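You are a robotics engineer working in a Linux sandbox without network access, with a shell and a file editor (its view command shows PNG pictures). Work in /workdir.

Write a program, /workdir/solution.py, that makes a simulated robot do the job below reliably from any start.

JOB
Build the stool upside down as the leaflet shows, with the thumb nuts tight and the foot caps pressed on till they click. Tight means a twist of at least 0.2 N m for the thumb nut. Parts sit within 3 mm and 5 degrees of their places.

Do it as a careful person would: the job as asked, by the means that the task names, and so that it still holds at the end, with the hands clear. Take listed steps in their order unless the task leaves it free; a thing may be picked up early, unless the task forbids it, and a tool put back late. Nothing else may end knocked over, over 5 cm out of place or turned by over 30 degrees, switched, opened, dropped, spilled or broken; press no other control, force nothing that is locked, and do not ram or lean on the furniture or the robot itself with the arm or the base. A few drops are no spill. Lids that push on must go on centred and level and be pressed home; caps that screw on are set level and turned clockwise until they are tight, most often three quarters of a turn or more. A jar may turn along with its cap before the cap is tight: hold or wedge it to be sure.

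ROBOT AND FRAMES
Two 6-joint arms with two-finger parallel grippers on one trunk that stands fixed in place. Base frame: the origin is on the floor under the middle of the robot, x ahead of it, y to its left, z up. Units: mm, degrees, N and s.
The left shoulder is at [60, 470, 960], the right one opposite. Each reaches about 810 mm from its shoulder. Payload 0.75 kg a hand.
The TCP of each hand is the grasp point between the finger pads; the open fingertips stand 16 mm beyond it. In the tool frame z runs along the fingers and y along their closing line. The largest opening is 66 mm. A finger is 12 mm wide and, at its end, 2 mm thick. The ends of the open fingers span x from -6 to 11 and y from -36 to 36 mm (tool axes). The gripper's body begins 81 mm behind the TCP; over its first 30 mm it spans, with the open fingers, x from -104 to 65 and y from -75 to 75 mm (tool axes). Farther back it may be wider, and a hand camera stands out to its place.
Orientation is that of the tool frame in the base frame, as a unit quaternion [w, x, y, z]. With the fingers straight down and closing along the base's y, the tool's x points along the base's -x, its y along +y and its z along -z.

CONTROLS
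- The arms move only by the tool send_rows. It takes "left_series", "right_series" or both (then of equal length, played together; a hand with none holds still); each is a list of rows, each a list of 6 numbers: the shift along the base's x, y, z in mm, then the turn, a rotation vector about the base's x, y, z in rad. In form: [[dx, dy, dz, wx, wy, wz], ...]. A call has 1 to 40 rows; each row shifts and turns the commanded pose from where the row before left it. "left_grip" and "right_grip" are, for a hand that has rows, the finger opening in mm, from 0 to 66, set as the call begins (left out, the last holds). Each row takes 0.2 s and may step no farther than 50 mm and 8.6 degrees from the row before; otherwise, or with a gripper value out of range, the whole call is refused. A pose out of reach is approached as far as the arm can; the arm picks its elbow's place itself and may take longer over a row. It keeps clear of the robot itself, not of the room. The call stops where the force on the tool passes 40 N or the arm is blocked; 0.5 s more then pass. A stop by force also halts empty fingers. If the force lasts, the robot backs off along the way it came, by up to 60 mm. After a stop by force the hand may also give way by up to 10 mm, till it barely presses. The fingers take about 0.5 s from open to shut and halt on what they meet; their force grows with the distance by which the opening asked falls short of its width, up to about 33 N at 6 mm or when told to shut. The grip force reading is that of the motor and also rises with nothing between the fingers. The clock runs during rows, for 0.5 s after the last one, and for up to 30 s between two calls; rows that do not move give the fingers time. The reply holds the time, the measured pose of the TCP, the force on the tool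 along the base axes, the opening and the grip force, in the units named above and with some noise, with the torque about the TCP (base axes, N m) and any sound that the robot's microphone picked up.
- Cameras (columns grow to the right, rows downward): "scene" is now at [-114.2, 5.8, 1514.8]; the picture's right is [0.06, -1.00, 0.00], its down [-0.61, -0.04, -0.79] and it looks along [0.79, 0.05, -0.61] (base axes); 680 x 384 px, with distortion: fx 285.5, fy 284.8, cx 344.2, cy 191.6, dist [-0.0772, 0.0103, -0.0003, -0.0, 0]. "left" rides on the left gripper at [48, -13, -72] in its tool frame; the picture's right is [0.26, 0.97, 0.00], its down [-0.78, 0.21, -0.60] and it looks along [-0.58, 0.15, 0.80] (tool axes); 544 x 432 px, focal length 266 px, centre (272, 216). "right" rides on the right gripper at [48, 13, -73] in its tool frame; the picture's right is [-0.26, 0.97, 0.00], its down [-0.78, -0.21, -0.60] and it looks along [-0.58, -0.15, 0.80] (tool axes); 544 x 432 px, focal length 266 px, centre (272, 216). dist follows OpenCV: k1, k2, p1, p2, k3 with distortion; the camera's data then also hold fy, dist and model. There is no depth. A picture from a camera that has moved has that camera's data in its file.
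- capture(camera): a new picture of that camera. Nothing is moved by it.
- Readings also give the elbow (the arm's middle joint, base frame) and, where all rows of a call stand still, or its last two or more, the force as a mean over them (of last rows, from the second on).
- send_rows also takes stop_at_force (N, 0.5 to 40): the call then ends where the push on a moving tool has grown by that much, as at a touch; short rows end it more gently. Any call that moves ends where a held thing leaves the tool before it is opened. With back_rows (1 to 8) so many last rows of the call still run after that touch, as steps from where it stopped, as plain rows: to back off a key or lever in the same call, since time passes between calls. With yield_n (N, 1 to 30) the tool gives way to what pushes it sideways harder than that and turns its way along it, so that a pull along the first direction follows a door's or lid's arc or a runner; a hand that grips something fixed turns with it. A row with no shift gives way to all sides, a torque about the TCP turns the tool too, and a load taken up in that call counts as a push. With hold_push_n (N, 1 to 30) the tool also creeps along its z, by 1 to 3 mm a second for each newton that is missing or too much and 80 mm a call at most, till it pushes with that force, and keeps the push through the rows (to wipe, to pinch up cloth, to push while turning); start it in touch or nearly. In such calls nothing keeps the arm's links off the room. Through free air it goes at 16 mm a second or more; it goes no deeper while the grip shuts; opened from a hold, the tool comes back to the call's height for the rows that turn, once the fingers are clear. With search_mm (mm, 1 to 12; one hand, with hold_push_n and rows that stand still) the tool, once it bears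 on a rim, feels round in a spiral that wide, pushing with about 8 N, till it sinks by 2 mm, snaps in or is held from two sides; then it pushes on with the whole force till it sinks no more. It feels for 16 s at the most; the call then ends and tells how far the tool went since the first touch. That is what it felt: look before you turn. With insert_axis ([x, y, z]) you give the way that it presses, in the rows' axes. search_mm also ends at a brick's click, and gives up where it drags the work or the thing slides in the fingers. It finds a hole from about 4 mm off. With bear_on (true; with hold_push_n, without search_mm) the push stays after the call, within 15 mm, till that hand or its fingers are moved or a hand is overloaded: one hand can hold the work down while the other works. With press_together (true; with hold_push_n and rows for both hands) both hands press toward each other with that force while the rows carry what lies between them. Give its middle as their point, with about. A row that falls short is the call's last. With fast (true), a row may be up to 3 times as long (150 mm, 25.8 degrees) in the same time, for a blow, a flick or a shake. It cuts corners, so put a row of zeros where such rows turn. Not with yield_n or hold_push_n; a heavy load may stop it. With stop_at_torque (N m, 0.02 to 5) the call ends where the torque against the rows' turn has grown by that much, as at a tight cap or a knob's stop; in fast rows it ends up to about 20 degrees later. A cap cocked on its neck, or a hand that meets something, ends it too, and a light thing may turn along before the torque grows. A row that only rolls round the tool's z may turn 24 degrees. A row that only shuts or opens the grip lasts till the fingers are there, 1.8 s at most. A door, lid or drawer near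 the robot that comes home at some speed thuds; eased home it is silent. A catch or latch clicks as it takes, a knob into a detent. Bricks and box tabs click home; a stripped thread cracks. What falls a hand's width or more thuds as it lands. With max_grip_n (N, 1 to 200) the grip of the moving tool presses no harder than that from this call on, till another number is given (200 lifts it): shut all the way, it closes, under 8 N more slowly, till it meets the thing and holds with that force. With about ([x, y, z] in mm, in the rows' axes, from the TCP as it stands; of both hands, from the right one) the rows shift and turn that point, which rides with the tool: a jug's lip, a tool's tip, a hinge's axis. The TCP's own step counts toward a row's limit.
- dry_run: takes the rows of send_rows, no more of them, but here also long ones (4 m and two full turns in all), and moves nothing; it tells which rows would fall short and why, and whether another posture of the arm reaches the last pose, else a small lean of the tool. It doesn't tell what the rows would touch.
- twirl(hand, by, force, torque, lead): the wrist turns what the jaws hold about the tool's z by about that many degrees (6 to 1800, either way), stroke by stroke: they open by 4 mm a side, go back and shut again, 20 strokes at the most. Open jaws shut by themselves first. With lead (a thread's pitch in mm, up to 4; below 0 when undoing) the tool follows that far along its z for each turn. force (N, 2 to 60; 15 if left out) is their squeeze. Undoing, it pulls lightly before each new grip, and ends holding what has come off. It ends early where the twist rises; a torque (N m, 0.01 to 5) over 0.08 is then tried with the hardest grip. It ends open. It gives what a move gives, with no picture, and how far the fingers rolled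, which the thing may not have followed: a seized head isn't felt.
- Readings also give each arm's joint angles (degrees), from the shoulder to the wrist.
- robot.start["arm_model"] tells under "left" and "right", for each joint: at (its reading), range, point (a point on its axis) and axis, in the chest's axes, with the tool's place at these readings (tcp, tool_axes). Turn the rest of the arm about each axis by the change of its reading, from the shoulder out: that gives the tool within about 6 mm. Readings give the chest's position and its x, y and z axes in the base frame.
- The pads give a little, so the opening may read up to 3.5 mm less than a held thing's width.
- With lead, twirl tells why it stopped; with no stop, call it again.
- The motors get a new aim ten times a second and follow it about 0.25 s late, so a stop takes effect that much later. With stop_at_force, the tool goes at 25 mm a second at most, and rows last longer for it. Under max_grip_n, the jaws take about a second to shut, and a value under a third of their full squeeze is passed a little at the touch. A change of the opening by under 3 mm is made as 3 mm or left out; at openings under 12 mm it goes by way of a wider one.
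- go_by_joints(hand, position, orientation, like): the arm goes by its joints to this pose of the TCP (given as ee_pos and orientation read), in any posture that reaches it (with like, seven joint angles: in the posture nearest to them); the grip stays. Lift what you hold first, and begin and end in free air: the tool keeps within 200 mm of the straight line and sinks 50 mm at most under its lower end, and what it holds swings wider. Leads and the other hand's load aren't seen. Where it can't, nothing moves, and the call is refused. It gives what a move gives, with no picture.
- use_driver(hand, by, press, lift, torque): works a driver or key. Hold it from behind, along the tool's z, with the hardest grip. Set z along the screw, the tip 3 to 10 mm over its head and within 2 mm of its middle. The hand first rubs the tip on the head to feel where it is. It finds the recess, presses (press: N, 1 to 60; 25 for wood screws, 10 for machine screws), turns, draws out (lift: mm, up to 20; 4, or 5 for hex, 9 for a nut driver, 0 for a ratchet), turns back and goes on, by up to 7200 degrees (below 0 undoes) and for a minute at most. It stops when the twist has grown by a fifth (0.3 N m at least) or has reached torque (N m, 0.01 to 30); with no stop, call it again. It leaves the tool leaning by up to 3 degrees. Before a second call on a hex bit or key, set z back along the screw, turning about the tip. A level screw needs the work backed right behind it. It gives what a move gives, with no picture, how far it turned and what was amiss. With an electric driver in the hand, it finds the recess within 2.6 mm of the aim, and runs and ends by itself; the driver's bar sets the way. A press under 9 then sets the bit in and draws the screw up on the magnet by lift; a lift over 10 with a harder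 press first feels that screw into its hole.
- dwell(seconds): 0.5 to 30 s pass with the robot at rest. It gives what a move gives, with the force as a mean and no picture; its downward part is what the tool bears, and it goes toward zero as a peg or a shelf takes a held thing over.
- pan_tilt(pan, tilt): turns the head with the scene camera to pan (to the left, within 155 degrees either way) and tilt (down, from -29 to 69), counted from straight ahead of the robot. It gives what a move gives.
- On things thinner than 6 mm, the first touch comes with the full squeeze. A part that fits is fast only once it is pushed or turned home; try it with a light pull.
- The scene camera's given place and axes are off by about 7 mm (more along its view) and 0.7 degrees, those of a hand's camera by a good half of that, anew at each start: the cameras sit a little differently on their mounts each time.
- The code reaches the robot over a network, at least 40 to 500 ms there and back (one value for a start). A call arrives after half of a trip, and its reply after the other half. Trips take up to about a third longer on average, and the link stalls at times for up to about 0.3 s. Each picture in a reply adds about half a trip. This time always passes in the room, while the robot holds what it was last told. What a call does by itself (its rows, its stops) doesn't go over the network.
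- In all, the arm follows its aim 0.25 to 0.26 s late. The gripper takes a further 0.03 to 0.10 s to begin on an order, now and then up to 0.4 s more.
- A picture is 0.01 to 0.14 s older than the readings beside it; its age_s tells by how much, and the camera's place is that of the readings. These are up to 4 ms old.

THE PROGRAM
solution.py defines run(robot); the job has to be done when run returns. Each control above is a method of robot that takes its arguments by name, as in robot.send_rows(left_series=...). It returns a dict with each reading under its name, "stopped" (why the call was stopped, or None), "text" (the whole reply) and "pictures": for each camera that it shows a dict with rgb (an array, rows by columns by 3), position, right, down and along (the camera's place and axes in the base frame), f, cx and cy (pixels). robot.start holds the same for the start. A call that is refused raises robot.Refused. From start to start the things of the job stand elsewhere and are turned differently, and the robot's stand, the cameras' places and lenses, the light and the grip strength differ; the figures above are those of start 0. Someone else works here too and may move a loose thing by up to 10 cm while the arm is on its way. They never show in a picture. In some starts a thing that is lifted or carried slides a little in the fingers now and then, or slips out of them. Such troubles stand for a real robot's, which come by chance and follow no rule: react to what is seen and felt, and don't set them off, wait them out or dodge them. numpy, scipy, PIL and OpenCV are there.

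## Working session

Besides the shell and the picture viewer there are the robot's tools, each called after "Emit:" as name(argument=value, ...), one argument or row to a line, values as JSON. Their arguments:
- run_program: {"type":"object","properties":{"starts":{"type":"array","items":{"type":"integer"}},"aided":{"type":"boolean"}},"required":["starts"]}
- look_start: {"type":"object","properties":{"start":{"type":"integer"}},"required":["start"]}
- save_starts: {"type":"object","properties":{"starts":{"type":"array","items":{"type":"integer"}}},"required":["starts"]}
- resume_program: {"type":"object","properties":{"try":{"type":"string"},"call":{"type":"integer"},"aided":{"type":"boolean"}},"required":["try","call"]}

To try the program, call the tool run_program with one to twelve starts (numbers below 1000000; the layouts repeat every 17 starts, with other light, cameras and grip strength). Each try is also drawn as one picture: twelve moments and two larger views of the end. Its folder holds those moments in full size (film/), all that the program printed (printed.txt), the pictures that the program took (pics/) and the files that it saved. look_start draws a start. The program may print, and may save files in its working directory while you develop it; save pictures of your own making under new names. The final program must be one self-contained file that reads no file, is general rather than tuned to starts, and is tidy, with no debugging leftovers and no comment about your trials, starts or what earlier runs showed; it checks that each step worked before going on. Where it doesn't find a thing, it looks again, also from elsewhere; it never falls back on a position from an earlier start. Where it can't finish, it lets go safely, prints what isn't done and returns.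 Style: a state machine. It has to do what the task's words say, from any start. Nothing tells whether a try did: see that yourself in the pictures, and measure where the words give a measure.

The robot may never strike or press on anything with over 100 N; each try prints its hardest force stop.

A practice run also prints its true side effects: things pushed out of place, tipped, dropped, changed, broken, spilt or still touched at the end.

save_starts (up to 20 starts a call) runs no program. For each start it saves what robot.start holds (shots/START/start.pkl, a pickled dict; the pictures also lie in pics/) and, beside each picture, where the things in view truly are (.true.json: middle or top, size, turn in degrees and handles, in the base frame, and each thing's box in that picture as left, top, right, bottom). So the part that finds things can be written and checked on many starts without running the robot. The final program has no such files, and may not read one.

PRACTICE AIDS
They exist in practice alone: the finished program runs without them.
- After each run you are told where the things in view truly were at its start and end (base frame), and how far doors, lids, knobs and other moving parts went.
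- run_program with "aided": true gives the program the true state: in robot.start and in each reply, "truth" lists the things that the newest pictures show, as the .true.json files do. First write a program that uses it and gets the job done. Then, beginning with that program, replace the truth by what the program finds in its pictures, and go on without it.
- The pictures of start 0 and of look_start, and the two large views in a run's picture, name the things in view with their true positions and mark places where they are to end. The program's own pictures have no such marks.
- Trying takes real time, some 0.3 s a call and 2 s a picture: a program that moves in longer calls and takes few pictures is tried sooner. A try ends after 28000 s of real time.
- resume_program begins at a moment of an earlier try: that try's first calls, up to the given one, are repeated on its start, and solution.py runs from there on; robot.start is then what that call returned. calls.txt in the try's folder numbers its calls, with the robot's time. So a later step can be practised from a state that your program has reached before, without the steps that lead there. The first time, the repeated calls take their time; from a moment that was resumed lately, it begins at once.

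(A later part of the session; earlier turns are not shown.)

```bash
cd /workdir; cat src/l_job.py
```

```text
# ---------------------------------------------------------------- the job

SURVEY_VIEWS = [(290, 130, 1020, -15, 0), (420, 240, 1000, -30, 10), (430, 470, 1000, 15, 0), (290, 440, 1020, -15, 0)]
HOLD, AXIS = Pose(None, GRIP), Pose(None, GRIP * (0.5, 0, 1))
TIGHT, NUT_TRAVEL = 0.26, 6.0
SEATED = spread((0.5, 0.5, 0.1), 0.03, 0.3)
MOST_UPSETS, MOST_MOVES, MOST_SEARCHES, MOST_PULLS, MOST_STROKES = 30, 80, 20, 14, 45
DITHER = np.array([(0, 0, 0), (0, 0, 0), (1, 0, 0), (-0.5, 0.9, 0), (-0.5, -0.9, 0)])


class State(enum.Enum):
    SURVEY, CHOOSE, SEARCH, RECOVER, DRAW_SEAT, PICK, SET_DOWN, FIT, CHECK, TIGHTEN, PRESS, REGROUP, DONE, GIVE_UP = range(14)


class Slot:
    """A place on the stool that wants a part."""

    def __init__(self, kind, x, y, z, yaw=0.0):
        self.kind, self.pose = kind, Pose.flat(x, y, z, yaw)
        self.thing, self.fast, self.turned = None, kind not in (NUT, CAP), 0.0

    def holds(self, thing, seat):
        """Whether the thing sits here as it should; a nut or a cap may still have some way to go."""
        off = (seat.place * self.pose).inv * thing.place
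        aside, most_lean = (4.5, 7) if self.kind is CAP else (2.6, {WASHER: 6, NUT: 7}.get(self.kind, 2))
        return (thing.kind is self.kind and np.linalg.norm(off.t[:2]) < aside and off.lean < most_lean
                and -2.5 < off.t[2] < {NUT: NUT_TRAVEL + 2, CAP: 12}.get(self.kind, 1.8)
                and (not self.kind.period or abs(wrap(off.yaw, self.kind.period)) < (8 if self.kind is CAP else 2.5)))

    def seated(self, pose):
        """The pose of a part that is seen at this pose and lies flat here; a leg has no play."""
        return self.pose if self.kind is LEG else Pose.flat(*pose.t[:2], self.pose.t[2], pose.yaw)


def stool_slots(grain):
    """The leaflet's steps in their order. The straps run along the wood's grain."""
    strap, washer, nut = np.cumsum([SEAT_TOP + PLATE_TOP, STRAP_TOP, WASHER_TOP])
    return [*(Slot(LEG, *corner * POST_AT, SEAT_TOP, 90 * k) for k, corner in enumerate(CORNERS)),
            *(Slot(STRAP, 0, at, strap) if grain > 0 else Slot(STRAP, at, 0, strap, 90) for at in (-STUD_AT, STUD_AT)),
            *(Slot(WASHER, *corner * STUD_AT, washer) for corner in CORNERS),
            *(Slot(NUT, *corner * STUD_AT, nut) for corner in CORNERS),
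            *(Slot(CAP, *corner * POST_AT, SEAT_TOP + POST_TOP - CAP_DEPTH) for corner in CORNERS)]


class Joint:
    """A held part and its place on the seat or on a leg, both measured at the mouth of the part's hole."""

    def __init__(self, move, world):
        self.thing, self.mouth = move.thing, Pose(None, PLATE_HOLE * (move.thing.kind is LEG))
        self.base, self.local = world.seat, move.slot.pose * Pose(about(2, move.turn))
        if move.thing.kind is CAP:
            self.base = min(world.of(LEG), key=lambda leg: np.linalg.norm((leg.place.t - move.goal.t)[:2]))
            self.local = Pose.flat(0, 0, POST_TOP - CAP_DEPTH, 90 * round((move.goal.yaw - self.base.place.yaw) / 90))
            world.belief.loosen(self.base, spread((0.3, 0.3, 0.1), 0.03))

    @property
    def place(self):
        return self.base.place * self.local

    @property
    def frame(self):
        return self.thing.pose * self.mouth

    @property
    def miss(self):
        return (self.thing.place * self.mouth).t - self.goal(0).t

    @property
    def lean(self):
        return (self.place.inv * self.thing.place).lean

    def goal(self, height):
        return (self.place * self.mouth).shifted(height * Z)

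    def tool(self, height):
        return self.goal(height) * self.frame.inv


def clearance(thing, level):
    return thing.place(thing.kind.hull)[:, 2].min() - level


class Job:
    """The state machine: each state does one thing, checks it and names the next state."""

    def __init__(self, robot):
        self.cell = Cell(robot)
        self.world, self.belief, self.arms = self.cell.world, self.cell.belief, self.cell.arms
        self.planner = self.move = self.slot = None
        self.slots, self.waived = [], {RACK}
        self.upsets = self.moves = self.searches = self.pulls = self.fumbles = 0
        self.state = State.SURVEY

    def run(self):
        while self.state not in (State.DONE, State.GIVE_UP):
            save_state(self, self.state.name)  #DBG
            try:
                self.state = getattr(self, self.state.name.lower())()
            except (Upset, self.cell.robot.Refused) as upset:
                dbg("UPSET", self.state.name, repr(upset))  #DBG
                self.upsets += 1
                if self.move:
                    self.move.thing.troubles += not isinstance(upset, NoWay)
                    self.planner.shun(self.move, self.state is State.PICK)
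                self.state = State.REGROUP if self.upsets < MOST_UPSETS + 5 else State.GIVE_UP
        self.finish()

    # states

    def survey(self):
        cell = self.cell
        for arm in self.arms:
            arm.find_mount(Picture(cell.robot.start["pictures"][arm.name]))
            cell.aim_anew(arm, arm.q + (0, -2, 0, 0, 2, 0))
        for arm in self.arms:
            cell.park(arm)
        cell.overlook()
        for arm, (x, y, z, yaw, tilt) in itertools.product(self.arms, SURVEY_VIEWS):
            cell.travel(arm, Pose(about(2, yaw * arm.side) @ about(1, -tilt) @ DOWN, (x, y * arm.side, z)))
            cell.look(arm, 620)
        if self.world.seat is None:
            raise Upset("the seat is not in sight")
        self.planner, self.slots = Planner(self.world, self.arms, cell.robot.start), stool_slots(self.world.grain)
        return State.CHOOSE

    def choose(self):
        world, self.move, self.fumbles = self.world, None, 0
        for slot, thing in itertools.product(self.slots, world.things):
            if slot.thing is None and thing.loose and slot.holds(thing, world.seat):
                slot.thing, thing.loose = thing, False
                if slot.fast:
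                    self.belief.hand_over(thing, world.seat, slot.seated(world.seat.place.inv * thing.place), SEATED)
        if self.moves > MOST_MOVES or self.upsets > MOST_UPSETS or self.searches > MOST_SEARCHES:
            return State.GIVE_UP
        for thing in world.things:
            if thing.loose and thing is not world.seat and thing.troubles > 1:
                world.lose(thing)
        if world.fallen:
            return State.RECOVER
        for thing in world.things:
            if thing.loose and (thing.tipped if thing.kind.small else thing.kind is LEG and thing.place.lean > 40):
                self.move = self.planner.righting(thing) if thing.kind.small else self.planner.raising(thing)
                return State.PICK
        self.slot = next((slot for slot in self.slots if slot.thing and not slot.fast), None)
        if self.slot:
            return State.TIGHTEN if self.slot.kind is NUT else State.PRESS
        kind = next((slot.kind for slot in self.slots if slot.thing is None), None)
        if kind is None:
            return State.DONE
        things, slots = [t for t in world.of(kind) if t.loose], [s for s in self.slots if s.kind is kind and s.thing is None]
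        astray = [t for t in things if world.astray(t)]
        if not things or not astray and set(world.short_of()) - self.waived:
            return State.SEARCH
        if self.pulls < MOST_PULLS and not any(slot.thing for slot in self.slots) and self.planner.reach(np.zeros(3)) > WORK_REACH:
            return State.DRAW_SEAT
        self.move = self.planner.next_move(astray or things, slots)
        return State.PICK

    def search(self):
        """Looks for what is wanting from the head, then more closely wherever there is a hint of it."""
        world, eyes = self.world, []
        self.searches += 1
        for point in world.hints(self._overlook()):
            if set(world.short_of()) - {RACK}:
                self._look_at(point, eyes)
        for kind in world.short_of():
            if kind in HANDLING and (kind not in self.waived or not any(t.loose for t in world.of(kind))):
                world.miss(kind)
        return State.CHOOSE

    def recover(self):
        """Finds a part that has fallen: near its last place, in the head's picture, then all over the table.
        If it is nowhere to be seen, the work goes on till it is needed."""
        world, thing, tried, eyes = self.world, self.world.fallen[0], [], []
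        kind, near = thing.kind, thing.place.t
        for point in [near, None, *self._sweep(near, 130)] if kind.small else [None, near, *self._sweep(near, 260)]:
            if len(world.of(kind)) >= STOCK[kind]:
                break
            picture = self._overlook() if point is None else self._look_at(point, eyes, distance=240 if kind.small else 380, sought=thing)
            traces = sorted(world.traces(picture, kind), key=lambda p: np.linalg.norm(p - near)) if picture else []
            dbg("  traces", *traces)  #DBG
            for trace in traces[:5]:
                if all(np.linalg.norm(trace - other) > 20 for other in tried):
                    tried.append(trace)
                    if self._examine(thing, trace):
                        return State.CHOOSE
        world.fallen.remove(thing)
        if len(world.of(kind)) < STOCK[kind]:
            if kind in self.waived:
                return State.GIVE_UP
            self.waived.add(kind)
        return State.CHOOSE

    def draw_seat(self):
        """Draws the seat nearer by a stud, a little at a time and by the stud that keeps it from turning."""
        cell, seat, planner = self.cell, self.world.seat, self.planner
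        shift, in_the_way = planner.seat_shift()
        if in_the_way and planner.reach(np.zeros(3)) < WORK_REACH + 8:
            shift, in_the_way = np.zeros(3), []
        in_the_way = [t for t in self.world.of(LEG) if self.world.astray(t)] + in_the_way
        dbg("  seat at", seat.place.t, "%.1f" % seat.place.yaw, "reach %.0f" % planner.reach(np.zeros(3)), "shift", shift, [t.kind.name for t in in_the_way])  #DBG
        if in_the_way:
            self.move = planner.to_spot(in_the_way[0], keep_out=lambda p, room: planner.swept_gap(p[None], 1.2 * shift) < room + 25)
            return State.PICK
        if not shift.any():
            self.pulls = MOST_PULLS
            return State.CHOOSE
        self.pulls += 1
        levers = STUDS @ seat.place.r.T
        turned = wrap(seat.place.yaw, 90)
        leading = np.argsort(-levers @ shift)[:2]
        stud = STUDS[min(leading, key=lambda k: np.cross(levers[k], shift)[2] * turned)]
        self.move = planner.pinch(stud)
        arm, handling = self.move.arm, HANDLING[SEAT]
        self._close_in(self.move)
        if abs(arm.width - handling.width) > 2.5:
            raise Upset("missed the stud")
        before, way, length = arm.place, unit(shift), min(np.linalg.norm(shift), 22 + 5 * abs(turned), 42)
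        cell.line(arm, before.shifted(way * (1.25 * length + 5)), 6, free=False)
        for _ in range(2):
            short = length - (arm.place(GRIP) - before(GRIP)) @ way
            if short > 4:
                cell.nudge(arm, way * min(short, 12), free=False)
        cell.aim_anew(arm)
        moved = (arm.place(GRIP) - before(GRIP)) * (1, 1, 0)
        spin = np.cross(seat.place.r @ stud, moved)[2] / 22000
        seat.pose = seat.pose.nudged(np.r_[moved - np.cross(spin * Z, seat.place.r @ stud), 0, 0, spin])
        self.belief.loosen(seat, spread((2, 2, 0), 0, 3), seat.pose(stud))
        self._withdraw(arm, handling)
        cell.look(arm)
        return State.CHOOSE

    def pick(self):
        cell, move = self.cell, self.move
        if move.cost > WORST_COST:
            return State.GIVE_UP
        arm, thing, handling = move.arm, move.thing, HANDLING[move.thing.kind]
        dbg("PICK", thing.kind.name, thing.place.t, arm.name, "cost %.1f" % move.cost, "tilt %.0f" % (180 - move.grasp.lean), "to", move.goal.t, "slot" if move.slot else "spot")  #DBG
        self.moves += 1
        self._close_in(move)
        if abs(arm.width - handling.width) > (8 if thing.kind is LEG and (move.slides or move.tips) else 2.5):
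            self.belief.loosen(thing, spread((3, 3, 0.5), 0, 5))
            raise Upset("missed the " + thing.kind.name)
        pose = arm.place.inv * thing.place
        pose = pose.shifted(-Y * pose(move.grasp(GRIP) * (thing.kind is LEG, thing.kind is LEG, 1))[1])
        self.belief.hand_over(thing, arm, pose, spread((1, 0.3, 1), 1.5), GRIP)
        thing.loose, arm.held = False, thing
        arm.load, arm.load_at = handling.weight, pose(handling.centre)
        if move.slides:
            cell.slide(arm, move.goal)
        elif move.tips and thing.kind is LEG:
            self._raise_leg(move)
        else:
            lifted = thing.place.levelled(thing.kind.middle * (1, 1, 0)) if thing.tipped and not move.tips else thing.place
            cell.line(arm, lifted.shifted((handling.entry + 22) * Z) * pose.inv, 10)
            self._look_at_held(arm)
        return State.FIT if move.slot else State.SET_DOWN

    def set_down(self):
        cell, move = self.cell, self.move
        arm, thing = move.arm, move.thing
        level = move.goal(thing.kind.hull)[:, 2].min()
        if not move.slides and (move.tips or np.linalg.norm((thing.place.t - move.goal.t)[:2]) > 4):
            cell.travel(arm, move.goal.shifted(28 * Z) * (move.grasp if move.tips else thing.pose.inv))
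        cell.look(arm)
        goal = thing.place.shifted(-clearance(thing, level) * Z) if move.tips else Pose.flat(*thing.place.t[:2], level, thing.place.yaw)
        with contextlib.suppress(Upset):
            if clearance(thing, level) > 8:
                cell.line(arm, goal.shifted(6 * Z) * thing.pose.inv, 8)
            if clearance(thing, level) > 1.5:
                cell.lower(arm, thing.pose, goal, 2.5 * (thing.kind is not LEG))
        held = abs(arm.width - HANDLING[thing.kind].width) < 4
        self._let_go(arm)
        self.world.lay(thing, Pose.flat(*thing.place.t[:2], level, thing.place.yaw), spread((3, 3, 0.2), 0.1, 3))
        thing.loose = True
        self._withdraw(arm, HANDLING[thing.kind])
        if move.tips or not held:
            self.world.lose(thing)
        cell.look(arm)
        return State.CHOOSE

    def fit(self):
        """Brings the held part over its stud or post, and tries till it goes on."""
        cell, move, seat = self.cell, self.move, self.world.seat
        arm, thing, entry = move.arm, move.thing, HANDLING[move.thing.kind].entry
        joint = Joint(move, self.world)
        self.belief.loosen(seat, spread((0.7, 0.7, 0), 0, 0.2))
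        above = joint.tool(entry + 26)
        if arm.pinned(arm.joints_for(above, None)):
            above = above.shifted(8 * unit((arm.shoulder - above.t) * (1, 1, 0)))
        cell.travel(arm, above)
        for aside in DITHER:
            self._hover(joint)
            if self._put_on(joint, aside):
                break
            cell.aim_anew(arm)
            cell.line(arm, arm.place.shifted((entry + 12 - joint.miss[2]) * Z), 8, free=False)
< truncated lines 300-349 >
.../ 2 - arm.aim[5], handling.opening)
            if stroke % 4 == 0 or stalls or misses:
                self.belief.loosen(nut, spread((0.1, 0.1, 0.7), 0.2))
                cell.look(arm, 250)
            miss = goal(middle.r).t - (arm.place * AXIS).t
            if stroke == 0 or misses or np.any(abs(miss @ arm.place.r) > (2.2, 2.8, 1.8)):
                cell.settle(arm, AXIS, goal(arm.place.r), spread(1.2, 3), 3)
                cell.aim_anew(arm)
            turned, stalled = self._roll(arm, span, 0, stop_at_torque=TIGHT)
            dbg("STROKE", stroke, "turned %.0f twist %.2f width %.1f" % (turned, stalled, arm.width), "height %.1f" % height(), "miss", miss @ arm.place.r)  #DBG
            misses = misses + 1 if abs(arm.width - handling.width) > 3.5 else 0
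            if misses > 2:
                slot.thing, slot.turned = None, 0.0
                self.world.lose(nut)
                raise Upset("lost hold of the nut")
            if misses:
                continue
            nut.pose = nut.pose.shifted(-np.clip(height(), 0, turned / 360) * Z)
            slot.turned += turned
            stalls = stalls + 1 if stalled else 0
            slot.fast = stalls > 2 and slot.turned > 330 * NUT_TRAVEL or stalls > 4 and height() < 2 or slot.turned > 700 * NUT_TRAVEL
            if slot.fast or stalls > 6:
                break
        if not slot.fast:
            raise Upset("the nut does not come tight")
        cell.aim_anew(arm)
        self._withdraw(arm, handling)
        return State.CHOOSE

    def press(self):
        """Presses a cap that has not clicked from above, with the shut fingers."""
        cell, slot, seat = self.cell, self.slot, self.world.seat
        cap, tips = slot.thing, Pose(None, GRIP + 2.3 * Z)
        self.move = self.planner.pinch(seat.place.inv(cap.place((0, 0, CAP_TOP + 12))))
        arm = self.move.arm

        def goal(height):
            return Pose(seat.place.r @ self.move.grasp.r, cap.place((0, 0, CAP_TOP)) + height * Z)

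        cell.travel(arm, goal(40) * tips.inv, 0)
        cell.look(arm)
        cell.line(arm, goal(8) * tips.inv, 10)
        cell.look(arm)
        cell.settle(arm, tips, goal(5), spread(1.5, 3, 10))
        cell.lower(arm, tips, goal(0), 2.5)
        clicked = self._press_home(arm, tips.t)
        cell.aim_anew(arm)
        self._rise(arm, 45)
        self.belief.loosen(cap, spread((0.3, 0.3, 3), 2))
        cell.look(arm)
        slot.fast = clicked or (seat.place.inv * cap.place).t[2] < slot.pose.t[2] + 1
        if not slot.fast:
            raise Upset("the cap does not click")
        return State.CHOOSE

    def regroup(self):
        """After an upset: puts down what is held, or takes the empty hand out of the way."""
        cell = self.cell
        for arm in self.arms:
            thing = arm.held
            if thing and abs(arm.width - HANDLING[thing.kind].width) < 7:
                self.fumbles += 1
                cell.look(arm)
                if self.fumbles > 2:
                    self._leave_below(arm)
                    return State.CHOOSE
                self.move = self.planner.put_away(arm)
                low = clearance(thing, self.world.table.place.t[2]) < STUD_TOP + 5
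                if low and np.linalg.norm((self.move.goal.t - thing.place.t)[:2]) > 4:
                    self._rise(arm, HANDLING[thing.kind].entry + 10)
                return State.SET_DOWN
            if thing:
                self.world.lose(thing)
                arm.held, arm.load = None, 0.0
            if not arm.parked:
                cell.aim_anew(arm)
                cell.grip(arm, max(arm.width + 12, 32) if arm.width < 30 else arm.width)
                self._rise(arm, 45)
                cell.look(arm)
        return State.CHOOSE if self.planner else State.SURVEY

    def finish(self):
        for arm in self.arms:
            with contextlib.suppress(Upset, self.cell.robot.Refused):
                if arm.held:
                    self._leave_below(arm)
                self.cell.park(arm)
        undone = [slot.kind.name for slot in self.slots if not (slot.thing and slot.fast)] if self.slots else ["everything"]
        print("The stool is built." if not undone else "Not done: " + ", ".join(undone) + ".")

    # parts of states

    def _rise(self, arm, height):
        for shift in (height * Z, -height * arm.place.r[:, 2]):
            with contextlib.suppress(Upset):
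                return self.cell.line(arm, arm.place.shifted(shift), 10, free=False)

    def _leave_below(self, arm):
        """Lowers what the arm holds till it rests on something, and lets go."""
        thing = arm.held
        with contextlib.suppress(Upset):
            for _ in range(3):
                self.cell.lower(arm, thing.pose, thing.place.shifted(-clearance(thing, self.world.table.place.t[2]) * Z), 1.5)
        self._let_go(arm)
        self.world.lose(thing)
        self._withdraw(arm, HANDLING[thing.kind])

    def _sweep(self, near, step):
        """Points all over the table, the nearest to this one first."""
        points = grid(range(290, 900, step), range(-650, 651, step), [TABLE_Z])
        points = sorted(points[self.world.inside_table(points) > 0], key=lambda p: np.linalg.norm(p - near))
        return [np.r_[p[:2], self.world.level(p) + 8] for p in points]

    def _overlook(self):
        for arm in self.arms:
            self.cell.park(arm)
        return self.cell.overlook()

    def _look_at(self, point, eyes, **options):
        """Takes a hand's camera to look at a point, away from where eyes have been. Returns the picture, if there is a way."""
        view = self.planner.view(point, eyes, **options)
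        eyes.append(view.goal(view.arm.camera.pose.t))
        with contextlib.suppress(NoWay):
            if view.cost < 25:
                self.cell.travel(view.arm, view.goal, 66)
                self.cell.look(view.arm, 480)
                return self.cell.picture
        return None

    def _examine(self, thing, point):
        """Looks at what may be a fallen part from three sides. Tells whether it is."""
        pictures, eyes = [], []
        while len(pictures) < 3 and len(eyes) < 2 + 2 * bool(pictures):
            thing.pose = Pose(None, point)
            picture = self._look_at(point, eyes, distance=170 if thing.kind.small else 330, aslant=True, sought=thing)
            traces = self.world.traces(picture, thing.kind) if picture else []
            traces = [p for p in traces if np.linalg.norm(p - point) < 24 + thing.kind.radius]
            if traces:
                point = point + (min(traces, key=lambda p: np.linalg.norm(p - point)) - point) / (1 + len(pictures))
                pictures.append(picture)
        save_views(self, thing, pictures, point)  #DBG
        return len(pictures) > 1 and self.world.find_fallen(pictures, thing, point)

    def _make_sure_of_stool(self, arm):
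        """Looks for the stool from the head if the hand's last picture did not show it where it is thought to be."""
        if self.world.stool_support(self.cell.support) < 0.42:
            self.belief.loosen(self.world.seat, spread((6, 6, 0), 0, 2))
            self.cell.overlook()
            if self.world.stool_support(self.cell.look(arm)) < 0.42:
                raise Upset("the stool is not where it was")

    def _close_in(self, move):
        """Brings the open fingers round the thing, looking on the way, and shuts them."""
        cell, arm, thing, kind, handling = self.cell, move.arm, move.thing, move.thing.kind, HANDLING[move.thing.kind]
        planned, flat = thing.place, kind in (WASHER, STRAP) and self.world.lies_flat(thing)
        grasp, frame = move.grasp, HOLD
        if flat:
            frame = Pose(None, GRIP + (np.clip(-12 * grasp.r[2, 0], -3.5, 3.5), 0, 2.3))
            grasp = Pose(grasp.r, grasp(GRIP) * (1, 1, 0)) * frame.inv

        def tool(back):
            r = turn(thing.place.minus(planned)[5] * Z) @ planned.r @ grasp.r
            return Pose(r, thing.place(grasp(frame.t))) * Pose(None, -frame.t - back * Z)

        cell.travel(arm, tool(handling.standoff), handling.opening)
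        self.belief.loosen(thing, spread((1.5, 1.5, 0.1), 0, 1.5 if kind.period else 0))
        for back in (0.4 * handling.standoff, 4 if flat else 0):
            support = cell.look(arm).get(thing, 0)
            off = thing.place.minus(planned)
            if thing not in self.world.things or thing.kind is not kind or np.linalg.norm(off[:3]) > 14 or abs(off[5]) > 0.25:
                self.move = None
                raise Upset("the %s is not where it was" % kind.name)
            if support < kind.least_support:
                self.belief.loosen(thing, spread((4, 4, 0.5), 0, 5))
                raise Upset("the %s is not seen clearly" % kind.name)
            cell.line(arm, tool(back), 12)
        cell.look(arm)
        across = 0.7 if kind is WASHER else 1.0
        cell.settle(arm, frame, tool(3 if flat else 0) * frame, spread((across, across, 1.5 if flat else across), 1.5, 1 if kind.period else 5))
        if flat:
            cell.lower(arm, frame, tool(0) * frame, 2.0)
        elif arm.bears:
            cell.nudge(arm, 4 * Z, free=False)
        cell.grip(arm, 0)
        dbg("  gripped", kind.name, arm.width, arm.squeeze, D((arm.place * frame).minus(tool(0) * frame)))  #DBG

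    def _raise_leg(self, move):
        """Lifts a toppled leg by its post till it hangs, and chooses where to stand it."""
        arm, leg = move.arm, move.thing
        held_at = move.grasp(GRIP)
        self.cell.line(arm, arm.place.shifted(move.goal(held_at) - arm.place(GRIP)), 10, free=False)
        hanging = move.goal.shifted(arm.place(GRIP) - move.goal(held_at))
        self.belief.hand_over(leg, arm, arm.place.inv * hanging, spread((2, 0.3, 2), 5), GRIP)
        arm.load_at = leg.pose(HANDLING[LEG].centre)
        self.cell.aim_anew(arm)
        self.cell.look(arm)
        self.move = self.planner.put_away(arm)
        self.move.tips = True

    def _hover(self, joint):
        """Lines the held part up just over its stud or post."""
        arm, kind, entry = self.move.arm, joint.thing.kind, HANDLING[joint.thing.kind].entry
        self._look_at_held(arm)
        self._make_sure_of_stool(arm)
        self.cell.line(arm, joint.tool(entry + 7), 8)
        self._look_at_held(arm)
        tolerance = spread((2, 2, 3), 2 if kind in (WASHER, NUT) else 0.8, 0.6 if kind.period else 9)
        self.cell.settle(arm, joint.frame, joint.goal(entry + 6), tolerance, 3)
        if self._look_at_held(arm) < kind.least_support:
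            raise Upset("the %s is not seen clearly in the hand" % kind.name)

    def _put_on(self, joint, aside):
        """Feels the part onto its stud or post and takes it down. Tells whether it got there."""
        cell, arm, kind, handling = self.cell, self.move.arm, joint.thing.kind, HANDLING[joint.thing.kind]
        entered = cell.feel_in(arm, joint.frame, joint.goal(handling.entry - 0.5).shifted(aside), 2.0 if kind is NUT else 2.8)
        cell.heard = ""
        if kind is CAP or kind is NUT and not entered:
            entered = cell.search_in(arm, 20 if kind is CAP else 6)
        if cell.heard_click():
            self.move.slot.fast = True
            return True
        if not entered:
            return False
        self._look_at_held(arm)
        dbg("  entered", joint.miss, "%.1f" % joint.lean)  #DBG
        if joint.miss[2] > handling.entry - 1.5 or np.linalg.norm(joint.miss[:2]) > 3.5:
            return False
        if kind is CAP:
            self.move.slot.fast = joint.miss[2] < 10 and self._press_home(arm, joint.thing.pose((0, 0, CAP_TOP / 2)))
            return joint.miss[2] < 10
        rest, press = {LEG: (0, 4), STRAP: (0, 2.5), WASHER: (3.5, 0), NUT: (NUT_TRAVEL - 1.5, 2.5)}[kind]
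        with contextlib.suppress(Upset):
            cell.lower(arm, joint.frame, joint.goal(rest), press)
            if kind.small and joint.miss[2] > rest + 3 and not arm.bears:
                cell.aim_anew(arm)
                cell.lower(arm, joint.frame, joint.goal(rest), press)
        if kind.small:
            dbg("  down", joint.miss, "%.1f" % joint.lean)  #DBG
            return joint.miss[2] < 7.5 if kind is WASHER else self._start_thread(arm)
        self._look_at_held(arm)
        dbg("  down", joint.miss, "%.1f" % joint.lean)  #DBG
        return joint.miss[2] < 4.5 and joint.lean < 4

    def _start_thread(self, arm):
        """Turns the nut a little and pulls at it lightly. Tells whether the thread holds it."""
        self._roll(arm, FIRST_TURN, 0)
        self.cell.aim_anew(arm)
        before = arm.place(GRIP)
        self.cell.line(arm, arm.place.shifted(11 * Z), 6, free=False)
        dbg("  pulled", arm.place(GRIP) - before, arm.force)  #DBG
        return arm.place(GRIP)[2] - before[2] < 4.5

    def _look_at_held(self, arm):
        """Makes sure that the thing is still well held. Returns its support in the picture."""
        thing, handling = arm.held, HANDLING[arm.held.kind]
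        if abs(arm.width - handling.width) > 4:
            raise Upset("dropped the " + thing.kind.name)
        support = self.cell.look(arm).get(thing, 1.0)
        slip = self.move.grasp * thing.pose
        if np.linalg.norm(slip.inv(self.move.grasp(GRIP)) - self.move.grasp(GRIP)) > handling.most_slip or slip.lean > 14:
            raise Upset("the %s has slipped in the fingers" % thing.kind.name)
        return support

    def _let_go(self, arm):
        thing, arm.held, arm.load = arm.held, None, 0.0
        self.cell.aim_anew(arm)
        self.cell.grip(arm, HANDLING[thing.kind].opening)

    def _withdraw(self, arm, handling):
        if arm.width < handling.opening - 3:
            self.cell.grip(arm, handling.opening)
        self.cell.line(arm, arm.place * Pose(None, -handling.standoff * Z), 14)

    def _press_home(self, arm, point):
        """Presses ever harder till the cap clicks. Tells whether it did."""
        self.cell.heard = ""
        for force in (12, 18, 24, 30):
            self.cell.push(arm, point, force)
            dbg("  pushed", force, arm.force, arm.place(point), self.cell.heard)  #DBG
            if self.cell.heard_click():
                return True
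        return False

    def _roll(self, arm, angle, grip, **options):
        """Sets the fingers, then rolls the hand. Returns how far it rolled, and whether the twist stopped it."""
        axis, count, before = Links(arm.shoulder, arm.aim).tool.r[:, 2], int(abs(angle) / 22) + 1, arm.q[5]
        arm.aim = arm.aim + (0, 0, 0, 0, 0, angle)
        reply = self.cell.play(arm, [[0.0] * 6] * 3 + [[0, 0, 0, *(axis * math.radians(angle / count)).tolist()]] * count, grip, **options)
        return arm.q[5] - before, "torque" in (reply["stopped"] or "")


def run(robot):
    robot = Tap(robot)  #DBG
    if RESUME: return resume(robot)  #DBG
    Job(robot).run()
```

```bash
cd /workdir; cat src/k_plan.py
```

```text
# ---------------------------------------------------------------- choosing grasps and moves

class Handling:
    """How a kind of thing is gripped: at what height and width, how many ways round, and how far the hand may lean.
    A leg has low grasps too, by which it is slid."""

    def __init__(self, height, width, opening, turns, most_tilt, ease, entry=0.0, weight=0.0, centre=(0, 0, 0), standoff=45.0,
                 offsets=(0,), low=None, watched=(), play=(7, 2), most_slip=6.5):
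        self.height, self.width, self.opening, self.ease, self.entry, self.standoff = height, width, opening, ease, entry, standoff
        self.weight, self.centre, self.play, self.most_slip = weight, centre, play, most_slip
        self.watched = np.reshape(watched, (-1, 3))
        self.yaws = np.arange(turns) * (360 // turns)
        styles = grid(range(-most_tilt, most_tilt + 1, 5), offsets, [height])
        if low:
            styles = np.vstack([styles, grid((-65, -55, -45, 45, 50, 55, 60, 65, 70), offsets, [low])])
        self.tilts, self.offsets, self.low = styles[:, 0], styles[:, 1], styles[:, 2] < height
        leaning = Pose(about(1, self.tilts) @ DOWN, styles[:, 1:] @ (X, Z)) * Pose(None, -GRIP)
        self.grasps = Pose(about(2, self.yaws)[:, None]) * leaning


HANDLING = {
    SEAT: Handling(0, 5.3, 24, 24, 40, 20),
    LEG: Handling(130, 16, 45, 4, 70, 30, entry=20, weight=6.5, centre=(22, 22, 30), standoff=75, low=75, play=(54, 6), most_slip=20,
                  watched=[(0, 0, 8), (40, 0, 16), (0, 40, 16), (85, 0, 16), (0, 85, 16), PLATE_HOLE]),
    STRAP: Handling(3, 23.5, 40, 2, 50, 22, entry=17, weight=1.5, offsets=(-28, -14, 0, 14, 28), play=(4, 24), most_slip=20,
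                    watched=[(-70, 0, 5), (70, 0, 5)]),
    WASHER: Handling(1, 18.6, 32, 24, 50, 18, entry=12),
    NUT: Handling(11, 25.1, 38, 24, 45, 18, entry=10),
    CAP: Handling(15, 21.3, 36, 4, 50, 22, entry=18)}
RELAY_COST, PINNED_COST, WORST_COST, WORK_REACH, FIRST_TURN = 4.0, 2.0, 90.0, 642.0, 12.0


class Move:
    """One arm takes a thing with this grasp and leaves it at the goal, through the air or sliding it over the table."""

    def __init__(self, cost, arm, thing, grasp, goal, turn=0):
        self.cost, self.arm, self.thing, self.grasp, self.goal, self.turn = cost, arm, thing, grasp, goal, turn
        self.slot, self.slides, self.tips, self.has_way = None, False, False, True


class Ratings:
    """For each grasp at a place: its cost, the hand's roll, the shoulder's angle and the least angle to which it can lift from there."""

    def __init__(self, cost, roll, angle, least):
        self.cost, self.roll, self.angle, self.least = cost, roll, angle, least

    def then(self, later, kind, slides=False):
        """The cost of each way to take a thing here and leave it at the later place."""
        yaws = HANDLING[kind].yaws
        barred = np.where((yaws - yaws[:, None]) % (kind.period or 1), np.inf, 0)
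        least, lifted = self.least[..., :, None, :], ~np.asarray(slides)[..., None, None, None]
        costs = self.cost[..., :, None, :] + later.cost[..., None, :, :] + barred[..., None] + PINNED_COST * (lifted & (least > -np.inf))
        rolls = self.roll[..., :, None, :], later.roll[..., None, :, :]
        if kind is LEG:
            costs = costs + (rolls[0] * rolls[1] < 0) * beyond(HANDLING[LEG].tilts, 25, 8)
            costs = costs + np.where(lifted, 50 * HANDLING[LEG].low, 6 * ~HANDLING[LEG].low)
        unwinds = abs(rolls[1] - rolls[0]) > 150
        return np.where(np.where(lifted, later.angle[..., None, :, :] < least, unwinds), np.inf, costs)


def cheapest(options):
    return min(options, key=lambda option: option.cost)


def least_cost(ratings):
    """The cost of the best grasp of either arm."""
    return np.min([rating.cost.min((-2, -1)) for rating in ratings.values()], 0)


def footprint(kind, margin):
    """Points that cover the ground under a thing, and a margin round it."""
    low, high = kind.corners.min(0) - margin, kind.corners.max(0) + margin
    return grid(*(np.linspace(low[k], high[k], int((high - low)[k] / 10) + 2) for k in (0, 1)), [4])


def after_sliding(spots, costs):
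    """The cost at each spot if the leg is first slid on from there, over free spots, to a better one."""
    pairs = spatial.cKDTree(np.c_[spots(LEG.middle)[:, :2], 55 * spots.r[:, :2, 0]]).query_pairs(43, output_type="ndarray")
    costs = costs + RELAY_COST + 2
    for _, (here, there) in itertools.product(range(12), (pairs.T, pairs.T[::-1])):
        np.minimum.at(costs, here, costs[there] + 1.2)
    return costs


class Planner:
    """Rates grasps by posture and room, and puts moves together from them."""

    def __init__(self, world, arms, start):
        self.world, self.arms, self.shunned = world, arms, []
        self.handicaps = {(arm, kind): self._handicap(arm, kind, start["pictures"][arm.name]) for arm in arms for kind in HANDLING}

    @staticmethod
    def _handicap(arm, kind, data):
        """The cost of each grasp wherever the thing is: how near the hand comes to it, and how little the camera sees of it."""
        handling = HANDLING[kind]
        cost = 0.15 * (handling.offsets / 14) ** 2 + beyond(-handling.tilts, 10, 45) + np.zeros((len(handling.yaws), 1))
        if kind is LEG:
            beads = hand_beads(arm, handling.opening)
            cost += Room([(kind, Pose())]).crowding(handling.grasps(beads[:, :3]), beads[:, 3])
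        if len(handling.watched):
            picture = Picture(data)
            arm.mask_fingers(picture, handling.width)
            cost += 2.5 * (1 - picture.shows(picture.project(arm.place(handling.grasps.inv(handling.watched)))).mean(-1))
        return cost

    def ratings(self, arm, kind, place, room=None, flat=False):
        """The cost of each grasp on a thing at this place, or at each of these places."""
        handling = HANDLING[kind]
        tools = Pose(place.r[..., None, None, :, :], place.t[..., None, None, :]) * handling.grasps
        lean = 180 - tools.lean
        cost = self.handicaps[arm, kind] + (lean / handling.ease) ** 2 + (flat and kind is WASHER) * beyond(lean, 15, 5)
        cost = cost + self._shunning(tools)
        rise = 4 + (kind is WASHER) * 5 * np.sin(np.radians(lean))[..., None]
        poses = tools.shifted(rise * Z), tools.shifted((handling.entry + 28) * Z), tools * Pose(None, -handling.standoff * Z)
        poses += (poses[0] * Pose(about(2, FIRST_TURN)),) * (kind is NUT)
        q = np.stack([solve_joints(arm.shoulder, pose) for pose in poses]) - arm.errors[OFFSETS] * (0, 0, 0, 1, 1, 1)
        cost = cost + (awkwardness(q) if room is None else room.rate(arm, q, hand_beads(arm, handling.opening))).max(0)
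        pinned = Links(arm.shoulder, q[0]).burden(handling.weight, place(handling.centre)[..., None, None, :]) > arm.strength - 0.15
        return Ratings(cost + 0.5 * pinned, q[0, ..., 5], q[:2, ..., 1].min(0), np.where(pinned, q[0, ..., 1] + 1.5, -np.inf))

    def _shunning(self, tools):
        """The cost of poses like those in which something went wrong."""
        return 2.5 * sum((np.linalg.norm(tools.t - tool.t, axis=-1) < 15) * (np.linalg.norm(tools.r - tool.r, axis=(-2, -1)) < 0.5)
                         for tool in self.shunned)

    def _move(self, arm, thing, goal, first, second, slides=False):
        handling, costs = HANDLING[thing.kind], first.then(second, thing.kind, slides)
        i, j, style = np.unravel_index(np.argmin(costs), costs.shape)
        cost = min(costs[i, j, style], 1e3) + np.linalg.norm(goal.t - thing.place.t) / 400
        turned = handling.yaws[j] - handling.yaws[i]
        move = Move(cost, arm, thing, handling.grasps[i, style], goal * Pose(about(2, turned)), turned)
        move.slides = slides
        return move

    def _both(self, thing, place, flat=False):
        room = Room.of(self.world, thing)
        return {arm: self.ratings(arm, thing.kind, place, room, flat) for arm in self.arms}

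    def _takes(self, thing, skew=0):
        return self._both(thing, thing.place * Pose(about(2, skew)), self.world.lies_flat(thing))

    def next_move(self, things, slots):
        """Shares the things out among the slots and returns the move to make first: into a slot, or to a spot on the way."""
        seat, takes = self.world.seat.place, [self._takes(thing) for thing in things]
        goals = [seat * slot.pose for slot in slots]
        leaves = [[self._both(thing, goal) for goal in goals] for thing in things]
        direct, apart = {}, np.zeros((len(things), len(slots)))
        for (i, thing), (j, goal) in itertools.product(enumerate(things), enumerate(goals)):
            direct[i, j] = cheapest(self._move(arm, thing, goal, takes[i][arm], leaves[i][j][arm]) for arm in self.arms)
            direct[i, j].slot = slots[j]
            apart[i, j] = min(least_cost(takes[i]) + least_cost(leaves[i][j]), 40) + RELAY_COST
        ways = np.linalg.norm([[goal.t - thing.place.t for goal in goals] for thing in things], axis=2)
        costs = np.minimum(np.reshape([move.cost for move in direct.values()], apart.shape), apart + ways / 100)
        costs += (ways / 170) ** 2 * (things[0].kind is LEG)
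        moves = []
        for i, j in sorted(zip(*optimize.linear_sum_assignment(costs)), key=lambda pair: costs[pair] - goals[pair[1]].t[0] / 100):
            dbg("  direct", things[i].kind.name, things[i].place.t, "->", goals[j].t, direct[i, j].arm.name, "%.1f" % direct[i, j].cost, "apart %.1f" % apart[i, j])  #DBG
            moves.append(self._rehearsed(direct[i, j]))
            if direct[i, j].cost > apart[i, j] + 2:
                moves.append(self.to_spot(things[i], leaves[i][j]))
            if direct[i, j].has_way and cheapest(moves).cost < WORST_COST / 2:
                break
        return cheapest(moves)

    def _rehearsed(self, move):
        """The move, made dear if it lifts a leg and the arm then finds no way to its goal."""
        handling = HANDLING[move.thing.kind]
        if move.thing.kind is LEG and not move.slides and move.cost < WORST_COST:
            arm, tool = copy.copy(move.arm), move.thing.place * move.grasp
            arm.held, arm.width = Thing(move.grasp.inv, arm, LEG), handling.width
            arm.load, arm.load_at = handling.weight, move.grasp.inv(handling.centre)
            try:
                arm.q = arm.joints_for(tool, None)
                arm.q = arm.within_strength([arm.joints_for(tool.shifted((handling.entry + 22) * Z), arm.q)])[0]
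                arm.place = arm.true_pose(arm.q)
                Route(self.world, arm, move.goal.shifted((handling.entry + 26 if move.slot else 28) * Z) * move.grasp, None, move.thing)
            except NoWay:
                move.cost, move.has_way = move.cost + WORST_COST / 2, False
                dbg("  no way", move.thing.place.t, move.goal.t)  #DBG
        return move

    def _spots(self, thing, keep_out=None):
        """Free places on the table and the seat, with the thing turned in several ways."""
        world, kind, room = self.world, thing.kind, Room.of(self.world, thing)
        points = grid(range(250, 790, 30), range(-660, 661, 30), [world.table.place.t[2]])
        points = points[~world.over_seat(points) & (world.inside_table(points) > 25 + kind.radius)]
        if keep_out is not None:
            points = points[[not keep_out(p, kind.radius + 10) for p in points]]
        elif kind is not LEG:
            marks = [mark for mark in range(-120, 121, 20) if abs(mark) + kind.radius < SEAT_HALF]
            points = np.vstack([points, world.seat.place(grid(marks, marks, [SEAT_TOP]))])
        yaws = world.seat.place.yaw + np.arange(0, kind.period or 1, 30)
        spots = Pose(np.tile(about(2, yaws), (len(points), 1, 1)), np.repeat(points, len(yaws), 0)) * Pose(None, -kind.middle * (1, 1, 0))
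        return spots[room.gaps(spots(footprint(kind, 11))).min(1) > 3.5]

    def _slideways(self, leg, spots):
        """Whether the leg can be slid straight to each of these spots without touching anything."""
        room, place, points = Room.of(self.world, leg), leg.place, footprint(LEG, 0)
        room.floor, turns = -np.inf, wrap(spots.yaw - place.yaw)
        free = (np.linalg.norm(spots.t - place.t, axis=1) < 230) & (abs(turns) < 50) & (leg.bearer is self.world.table)
        want = min(room.gaps(place(points)).min() - 1, 11)
        for share in np.linspace(0.1, 0.9, 9):
            way = Pose(about(2, place.yaw + share * turns[free]), place.t + share * (spots.t[free] - place.t))
            free[free] = room.gaps(way(points)).min(1, initial=100) > want
        return free

    def to_spot(self, thing, leaves=None, keep_out=None):
        """The move to the free spot from which the thing is best taken on."""
        kind, spots = thing.kind, self._spots(thing, keep_out)
        skew = min((0, -16, 16), key=lambda angle: least_cost(self._takes(thing, angle)) + abs(angle)) if kind is LEG else 0
        takes, slides = self._takes(thing, skew), self._slideways(thing, spots) if kind is LEG else np.zeros(len(spots.t), bool)

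        def onward(there):
            if leaves is None:
                return least_cost(there)
            return np.min([there[arm].then(leaves[arm], kind).min((-3, -2, -1)) for arm in self.arms], 0)

        there = {arm: self.ratings(arm, kind, spots, None, True) for arm in self.arms}
        roundabout = least_cost(there) + (least_cost(leaves) if leaves else 0) + 6 * RELAY_COST
        if kind is LEG:
            roundabout = np.minimum(roundabout, after_sliding(spots, onward(there)))
        rough = np.min([takes[arm].then(there[arm], kind, slides).min((-3, -2, -1)) for arm in self.arms], 0)
        rough += np.minimum(onward(there), roundabout) + np.linalg.norm(spots.t - thing.place.t, axis=1) / 400 + 1e3 * (~slides & bool(skew))
        best = Move(np.inf, None, thing, None, None)
        for k in np.argsort(rough)[:40]:
            if rough[k] + RELAY_COST + 0.5 > best.cost:
                break
            there = self._both(thing, spots[k], True)
            move = cheapest(self._move(arm, thing, spots[k], takes[arm], there[arm], slides[k]) for arm in self.arms)
            move.cost += min(onward(there), roundabout[k] + 2) + RELAY_COST
            move.grasp, move.goal = Pose(about(2, skew)) * move.grasp, move.goal * Pose(about(2, -skew))
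            if move.cost < best.cost:
                best = cheapest([best, self._rehearsed(move)])
        return best

    def righting(self, thing):
        """The move that stands a tipped part up on a free spot, or else lays it on its side so that the next move can."""
        kind, handling, place, room = thing.kind, HANDLING[thing.kind], thing.place, Room.of(self.world, thing)
        axis, height = place.r[:, 2], min(handling.height, 11)
        across = min(place.r.T[:2], key=lambda side: abs(side[2])) if kind.period else np.cross(Z, axis)
        start = Pose.flat(*place((0, 0, height)) - handling.height * Z, heading(across) - 90)
        tools = start * handling.grasps
        held = axis @ tools.r
        ends = np.einsum("bxy,iay->iabx", handling.grasps.r[0], held)
        leans = np.degrees(np.arccos(np.clip(ends[..., 2], -1, 1)))
        standing, lying = beyond(leans, 5, 20 if kind is WASHER else 7), beyond(abs(leans - 90), 5, 7) + 16
        spots, options = self._spots(thing).shifted((height - handling.height) * Z), []
        detours = np.linalg.norm(spots.t - place.t, axis=1) / 150 + beyond(-self.world.inside_table(spots.t), -120, 50)
        for arm in self.arms:
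            takes = (self.ratings(arm, kind, start, room).cost + (held[..., 1] / 0.1) ** 2)[..., None]
            rough = self.ratings(arm, kind, spots).cost
            costs = detours + rough.min((-2, -1))
            for k in np.argsort(costs + (rough + (takes + np.minimum(standing, lying)).min((0, 1))).min((-2, -1)))[:15]:
                leaves = self.ratings(arm, kind, spots[k], room).cost
                steep = leaves[:, abs(handling.tilts) == 35]
                onward = np.minimum(steep, np.roll(steep[:, ::-1], len(steep) // 2, 0))[:, (ends[..., 0] > 0).astype(int)]
                total = takes + np.minimum(standing, lying + onward) + leaves[:, None, None]
                j, i, a, b = np.unravel_index(np.argmin(total), total.shape)
                grasp = place.inv * tools[i, a]
                goal = spots[k] * handling.grasps[j, b] * grasp.inv
                goal = goal.shifted((self.world.level(spots.t[k]) - goal(kind.hull)[:, 2].min()) * Z)
                options.append(Move(min(costs[k] + total.min(), 1e3), arm, thing, grasp, goal))
        move = cheapest(options)
        move.tips = True
        return move

    def raising(self, leg):
        """The move that takes a toppled leg across its post and lifts it till it hangs upright; the post swings in the fingers."""
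        place, options = leg.place, []
        yaws, tilts, rolls, heights = grid((-90, 90), range(-45, 46, 5), (-15, 0, 15), (105, 130, 150)).T
        r = about(2, heading(np.cross(place.r[:, 2], Z)) + yaws) @ about(0, rolls) @ about(1, tilts) @ DOWN
        hanging = place.levelled(70 * Z)
        hanging = hanging.shifted((self.world.table.place.t[2] + STUD_TOP + 15 - hanging.t[2]) * Z)
        takes, ends = (Pose(r, pose(heights[:, None] * Z)) * Pose(None, -GRIP) for pose in (place, hanging))
        for arm in self.arms:
            poses = takes.shifted(4 * Z), takes * Pose(None, -HANDLING[LEG].standoff * Z), ends
            q = np.stack([solve_joints(arm.shoulder, pose) for pose in poses]) - arm.errors[OFFSETS] * (0, 0, 0, 1, 1, 1)
            costs = Room.of(self.world).rate(arm, q, hand_beads(arm, HANDLING[LEG].opening)).max(0) + self._shunning(takes)
            costs += (tilts / 30) ** 2 + (rolls / 8) ** 2 + ((heights - 130) / 25) ** 2
            options.append(Move(min(costs.min(), 1e3), arm, leg, place.inv * takes[np.argmin(costs)], hanging))
        move = cheapest(options)
        move.tips = True
        return move

    def put_away(self, arm):
        """The move that leaves what the arm holds on a free spot, if possible right below, and upright if it nearly is."""
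        world, thing, room = self.world, arm.held, Room.of(self.world)
        spots, (x, y, _) = self._spots(thing), thing.place.t
        below = Pose.flat(x, y, world.table.place.t[2] + world.ground(thing.kind, thing.place.t), thing.place.yaw)
        if not thing.kind.period:
            spots = spots * Pose(about(2, below.yaw - world.seat.place.yaw))
        if room.gaps(below(footprint(thing.kind, 0))).min() > 3.5 and world.inside_table(below(thing.kind.middle)) > thing.kind.radius:
            spots = Pose(np.vstack([spots.r, [below.r]]), np.vstack([spots.t, below.t]))
        tips = thing.kind.small and thing.place.lean > 30
        stance = Pose(below.r.T @ thing.place.r) if tips else Pose()
        goals = spots * stance.shifted(-stance(thing.kind.hull)[:, 2].min() * Z)
        q = solve_joints(arm.shoulder, goals.shifted(7 * Z) * thing.pose.inv)
        costs = room.rate(arm, q, hand_beads(arm, HANDLING[thing.kind].opening))
        costs += np.minimum(self.ratings(arm, thing.kind, spots, None, True).cost.min((-2, -1)), 20) / 2
        costs += np.linalg.norm(spots.t - below.t, axis=1) ** 0.5 + abs(wrap(spots.yaw - below.yaw)) / 30
        costs += 100 * (arm.pinned(arm.q) & (q[:, 1] < arm.q[1] + arm.errors[OFFSETS][1] - 1))
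        for _ in range(8):
            best = np.argmin(costs)
            with contextlib.suppress(NoWay):
                if np.linalg.norm(spots.t[best] - below.t) < 4 or Route(world, arm, goals[best].shifted(28 * Z) * thing.pose.inv):
                    break
            costs += 20 * (np.linalg.norm(spots.t - spots.t[best], axis=1) < 70)
        move = Move(costs[best], arm, thing, thing.pose.inv, goals[best])
        move.tips = tips
        return move

    def shun(self, move, at_start):
        """Makes the grasp of a move that went wrong dearer, where the thing was taken or where it was to go."""
        if move and move.grasp and (at_start or move.goal):
            self.shunned.append((move.thing.place if at_start else move.goal) * move.grasp)

    def reach(self, shifts):
        """How far the worst stud, or post with a margin for the leg's weight, is from its nearer shoulder after each of these shifts."""
        points = self.world.seat.place(np.vstack([STUDS, STUDS * POST_AT / STUD_AT])) + np.asarray(shifts)[..., None, :]
        ways = np.min([np.linalg.norm((points - arm.shoulder)[..., :2], axis=-1) for arm in self.arms], 0)
        return np.max(ways + np.repeat((0, 10), 4), -1)

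    def swept_gap(self, points, shifts):
        """How near the seat's rim comes to these points along each of these shifts."""
        ways = np.linspace(0.2, 1, 5)[:, None, None] * np.asarray(shifts)[..., None, None, :]
        return np.min(abs(self.world.seat.place.inv(points - ways)[..., :2]).max(-1), (-2, -1)) - SEAT_HALF

    def seat_shift(self):
        """The shift that brings the whole stool within reach, and the things that stand in its way."""
        world, shifts = self.world, grid(range(-200, 1, 10), range(-120, 121, 10), [0])
        front = world.seat.place(grid((-150, 150), (-150, 150), [0])) + shifts[:, None]
        overhang = -world.inside_table(front).min(1)
        cost = np.linalg.norm(shifts, axis=1) / 40 + beyond(self.reach(shifts), WORK_REACH - 10, 5)
        cost += beyond(overhang, 10, 20) + beyond(-front[..., 0].min(1), -255, 10)
        in_the_way = {}
        for thing in world.things:
            if thing.bearer is world.table and thing is not world.seat:
                beads = thing_beads(thing.kind, thing.place)
                beads = beads[beads[:, 2] - beads[:, 3] < world.table.place.t[2] + SEAT_TOP + 5]
                gap = self.swept_gap(beads[:, :3], shifts) - beads[:, 3].max()
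                want = min(16, self.swept_gap(beads[:, :3], np.zeros(3)) - beads[:, 3].max() - 2)
                if thing.kind in (LEG, NUT, CAP):
                    in_the_way[thing] = gap < want
                    cost += 1.5 * (gap < want)
                else:
                    cost += beyond(-gap, -want, 3)
        best = np.argmin(cost)
        return shifts[best], [thing for thing, hit in in_the_way.items() if hit[best]]

    def pinch(self, point):
        """The arm and the grasp with which the fingertips best reach this point, all in the seat's frame."""
        seat, options = self.world.seat, []
        for arm in self.arms:
            costs = self.ratings(arm, SEAT, seat.place * Pose(None, point), Room.of(self.world)).cost
            grasp = Pose(None, point) * HANDLING[SEAT].grasps[np.unravel_index(np.argmin(costs), costs.shape)]
            options.append(Move(costs.min(), arm, seat, grasp, None))
        return cheapest(options)

    def strokes(self, nut):
        """The arm, the tool's pose in mid stroke and the stroke's angle with which the nut is best turned."""
        tilts, bearings = np.vstack([(0, 0), grid((5, 10, 14, 18, 21), range(0, 360, 20))]).T
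        leans = about(2, bearings) @ about(1, tilts) @ about(2, -bearings) @ DOWN
        rolled = Pose(leans[:, None] @ about(2, np.arange(0, 360, 10)), nut.place((0, 0, 11))) * Pose(None, -GRIP * Z)
        room, best = Room.of(self.world, nut), (np.inf, None, None, 0)
        for arm in self.arms:
            beads = hand_beads(arm, HANDLING[NUT].opening)
            low, high, back = (room.rate(arm, solve_joints(arm.shoulder, pose) - arm.errors[OFFSETS] * (0, 0, 0, 1, 1, 1), beads)
                               for pose in (rolled.shifted(-5 * Z), rolled, rolled * Pose(None, -45 * Z)))
            for count in (5, 7, 9, 11, 13):
                angle = 10 * (count - 1)
                costs = np.maximum(ndimage.maximum_filter1d(np.minimum(np.maximum(low, high), 1e3), count, 1, mode="wrap"), back)
                costs += (tilts[:, None] / 14) ** 2 + (rolled.r[..., 2, 1] / 0.08) ** 2 + 250 / angle
                index = np.unravel_index(np.argmin(costs), costs.shape)
                best = min(best, (costs[index], arm, rolled[index], angle), key=lambda option: option[0])
        dbg("  strokes", "%.1f" % best[0], best[1].name, "tilt %.0f" % (180 - best[2].lean), best[3])  #DBG
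        return best[1:]

    def view(self, point, shunned=(), distance=170, aslant=False, sought=None):
        """An arm and a pose of its tool from which its camera sees this point, away from the places that are shunned."""
        yaws, tilts, ranges = grid(range(0, 360, 30), range(-45, 46, 15), (170, 200, 240, 320, 380)).T
        ahead = ranges[:, None] * np.array((-0.42, 0, 0.91) if aslant else (-0.24, 0, 0.97)) + (48, 0, -72)
        tools = Pose(about(2, yaws) @ about(1, tilts) @ DOWN, point) * Pose(None, -ahead)
        eyes, room = tools((48, 0, -72)), Room.of(self.world)
        sight_lines = point + unit(eyes - point)[:, None] * np.arange(30, 260, 8)[:, None]
        steepness = unit(eyes - point)[:, 2]
        cost = abs(ranges - distance) / (35 if aslant else 100) + 6 * (Room.of(self.world, sought).gaps(sight_lines).min(1) < 5)
        cost += ((steepness - 0.72) / 0.12) ** 2 if aslant else beyond(-steepness, -0.9, 0.15)
        cost += sum(np.minimum(beyond(-np.linalg.norm(eyes - eye, axis=1), -200 if aslant else -130, 60 if aslant else 20), 6) for eye in shunned)
        options = []
        for arm in self.arms:
            costs = cost + room.rate(arm, solve_joints(arm.shoulder, tools), hand_beads(arm, 66) + (0, 0, 0, 12)) + 1.5 * arm.parked
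            options.append(Move(costs.min(), arm, None, None, tools[np.argmin(costs)]))
        return cheapest(options)
```

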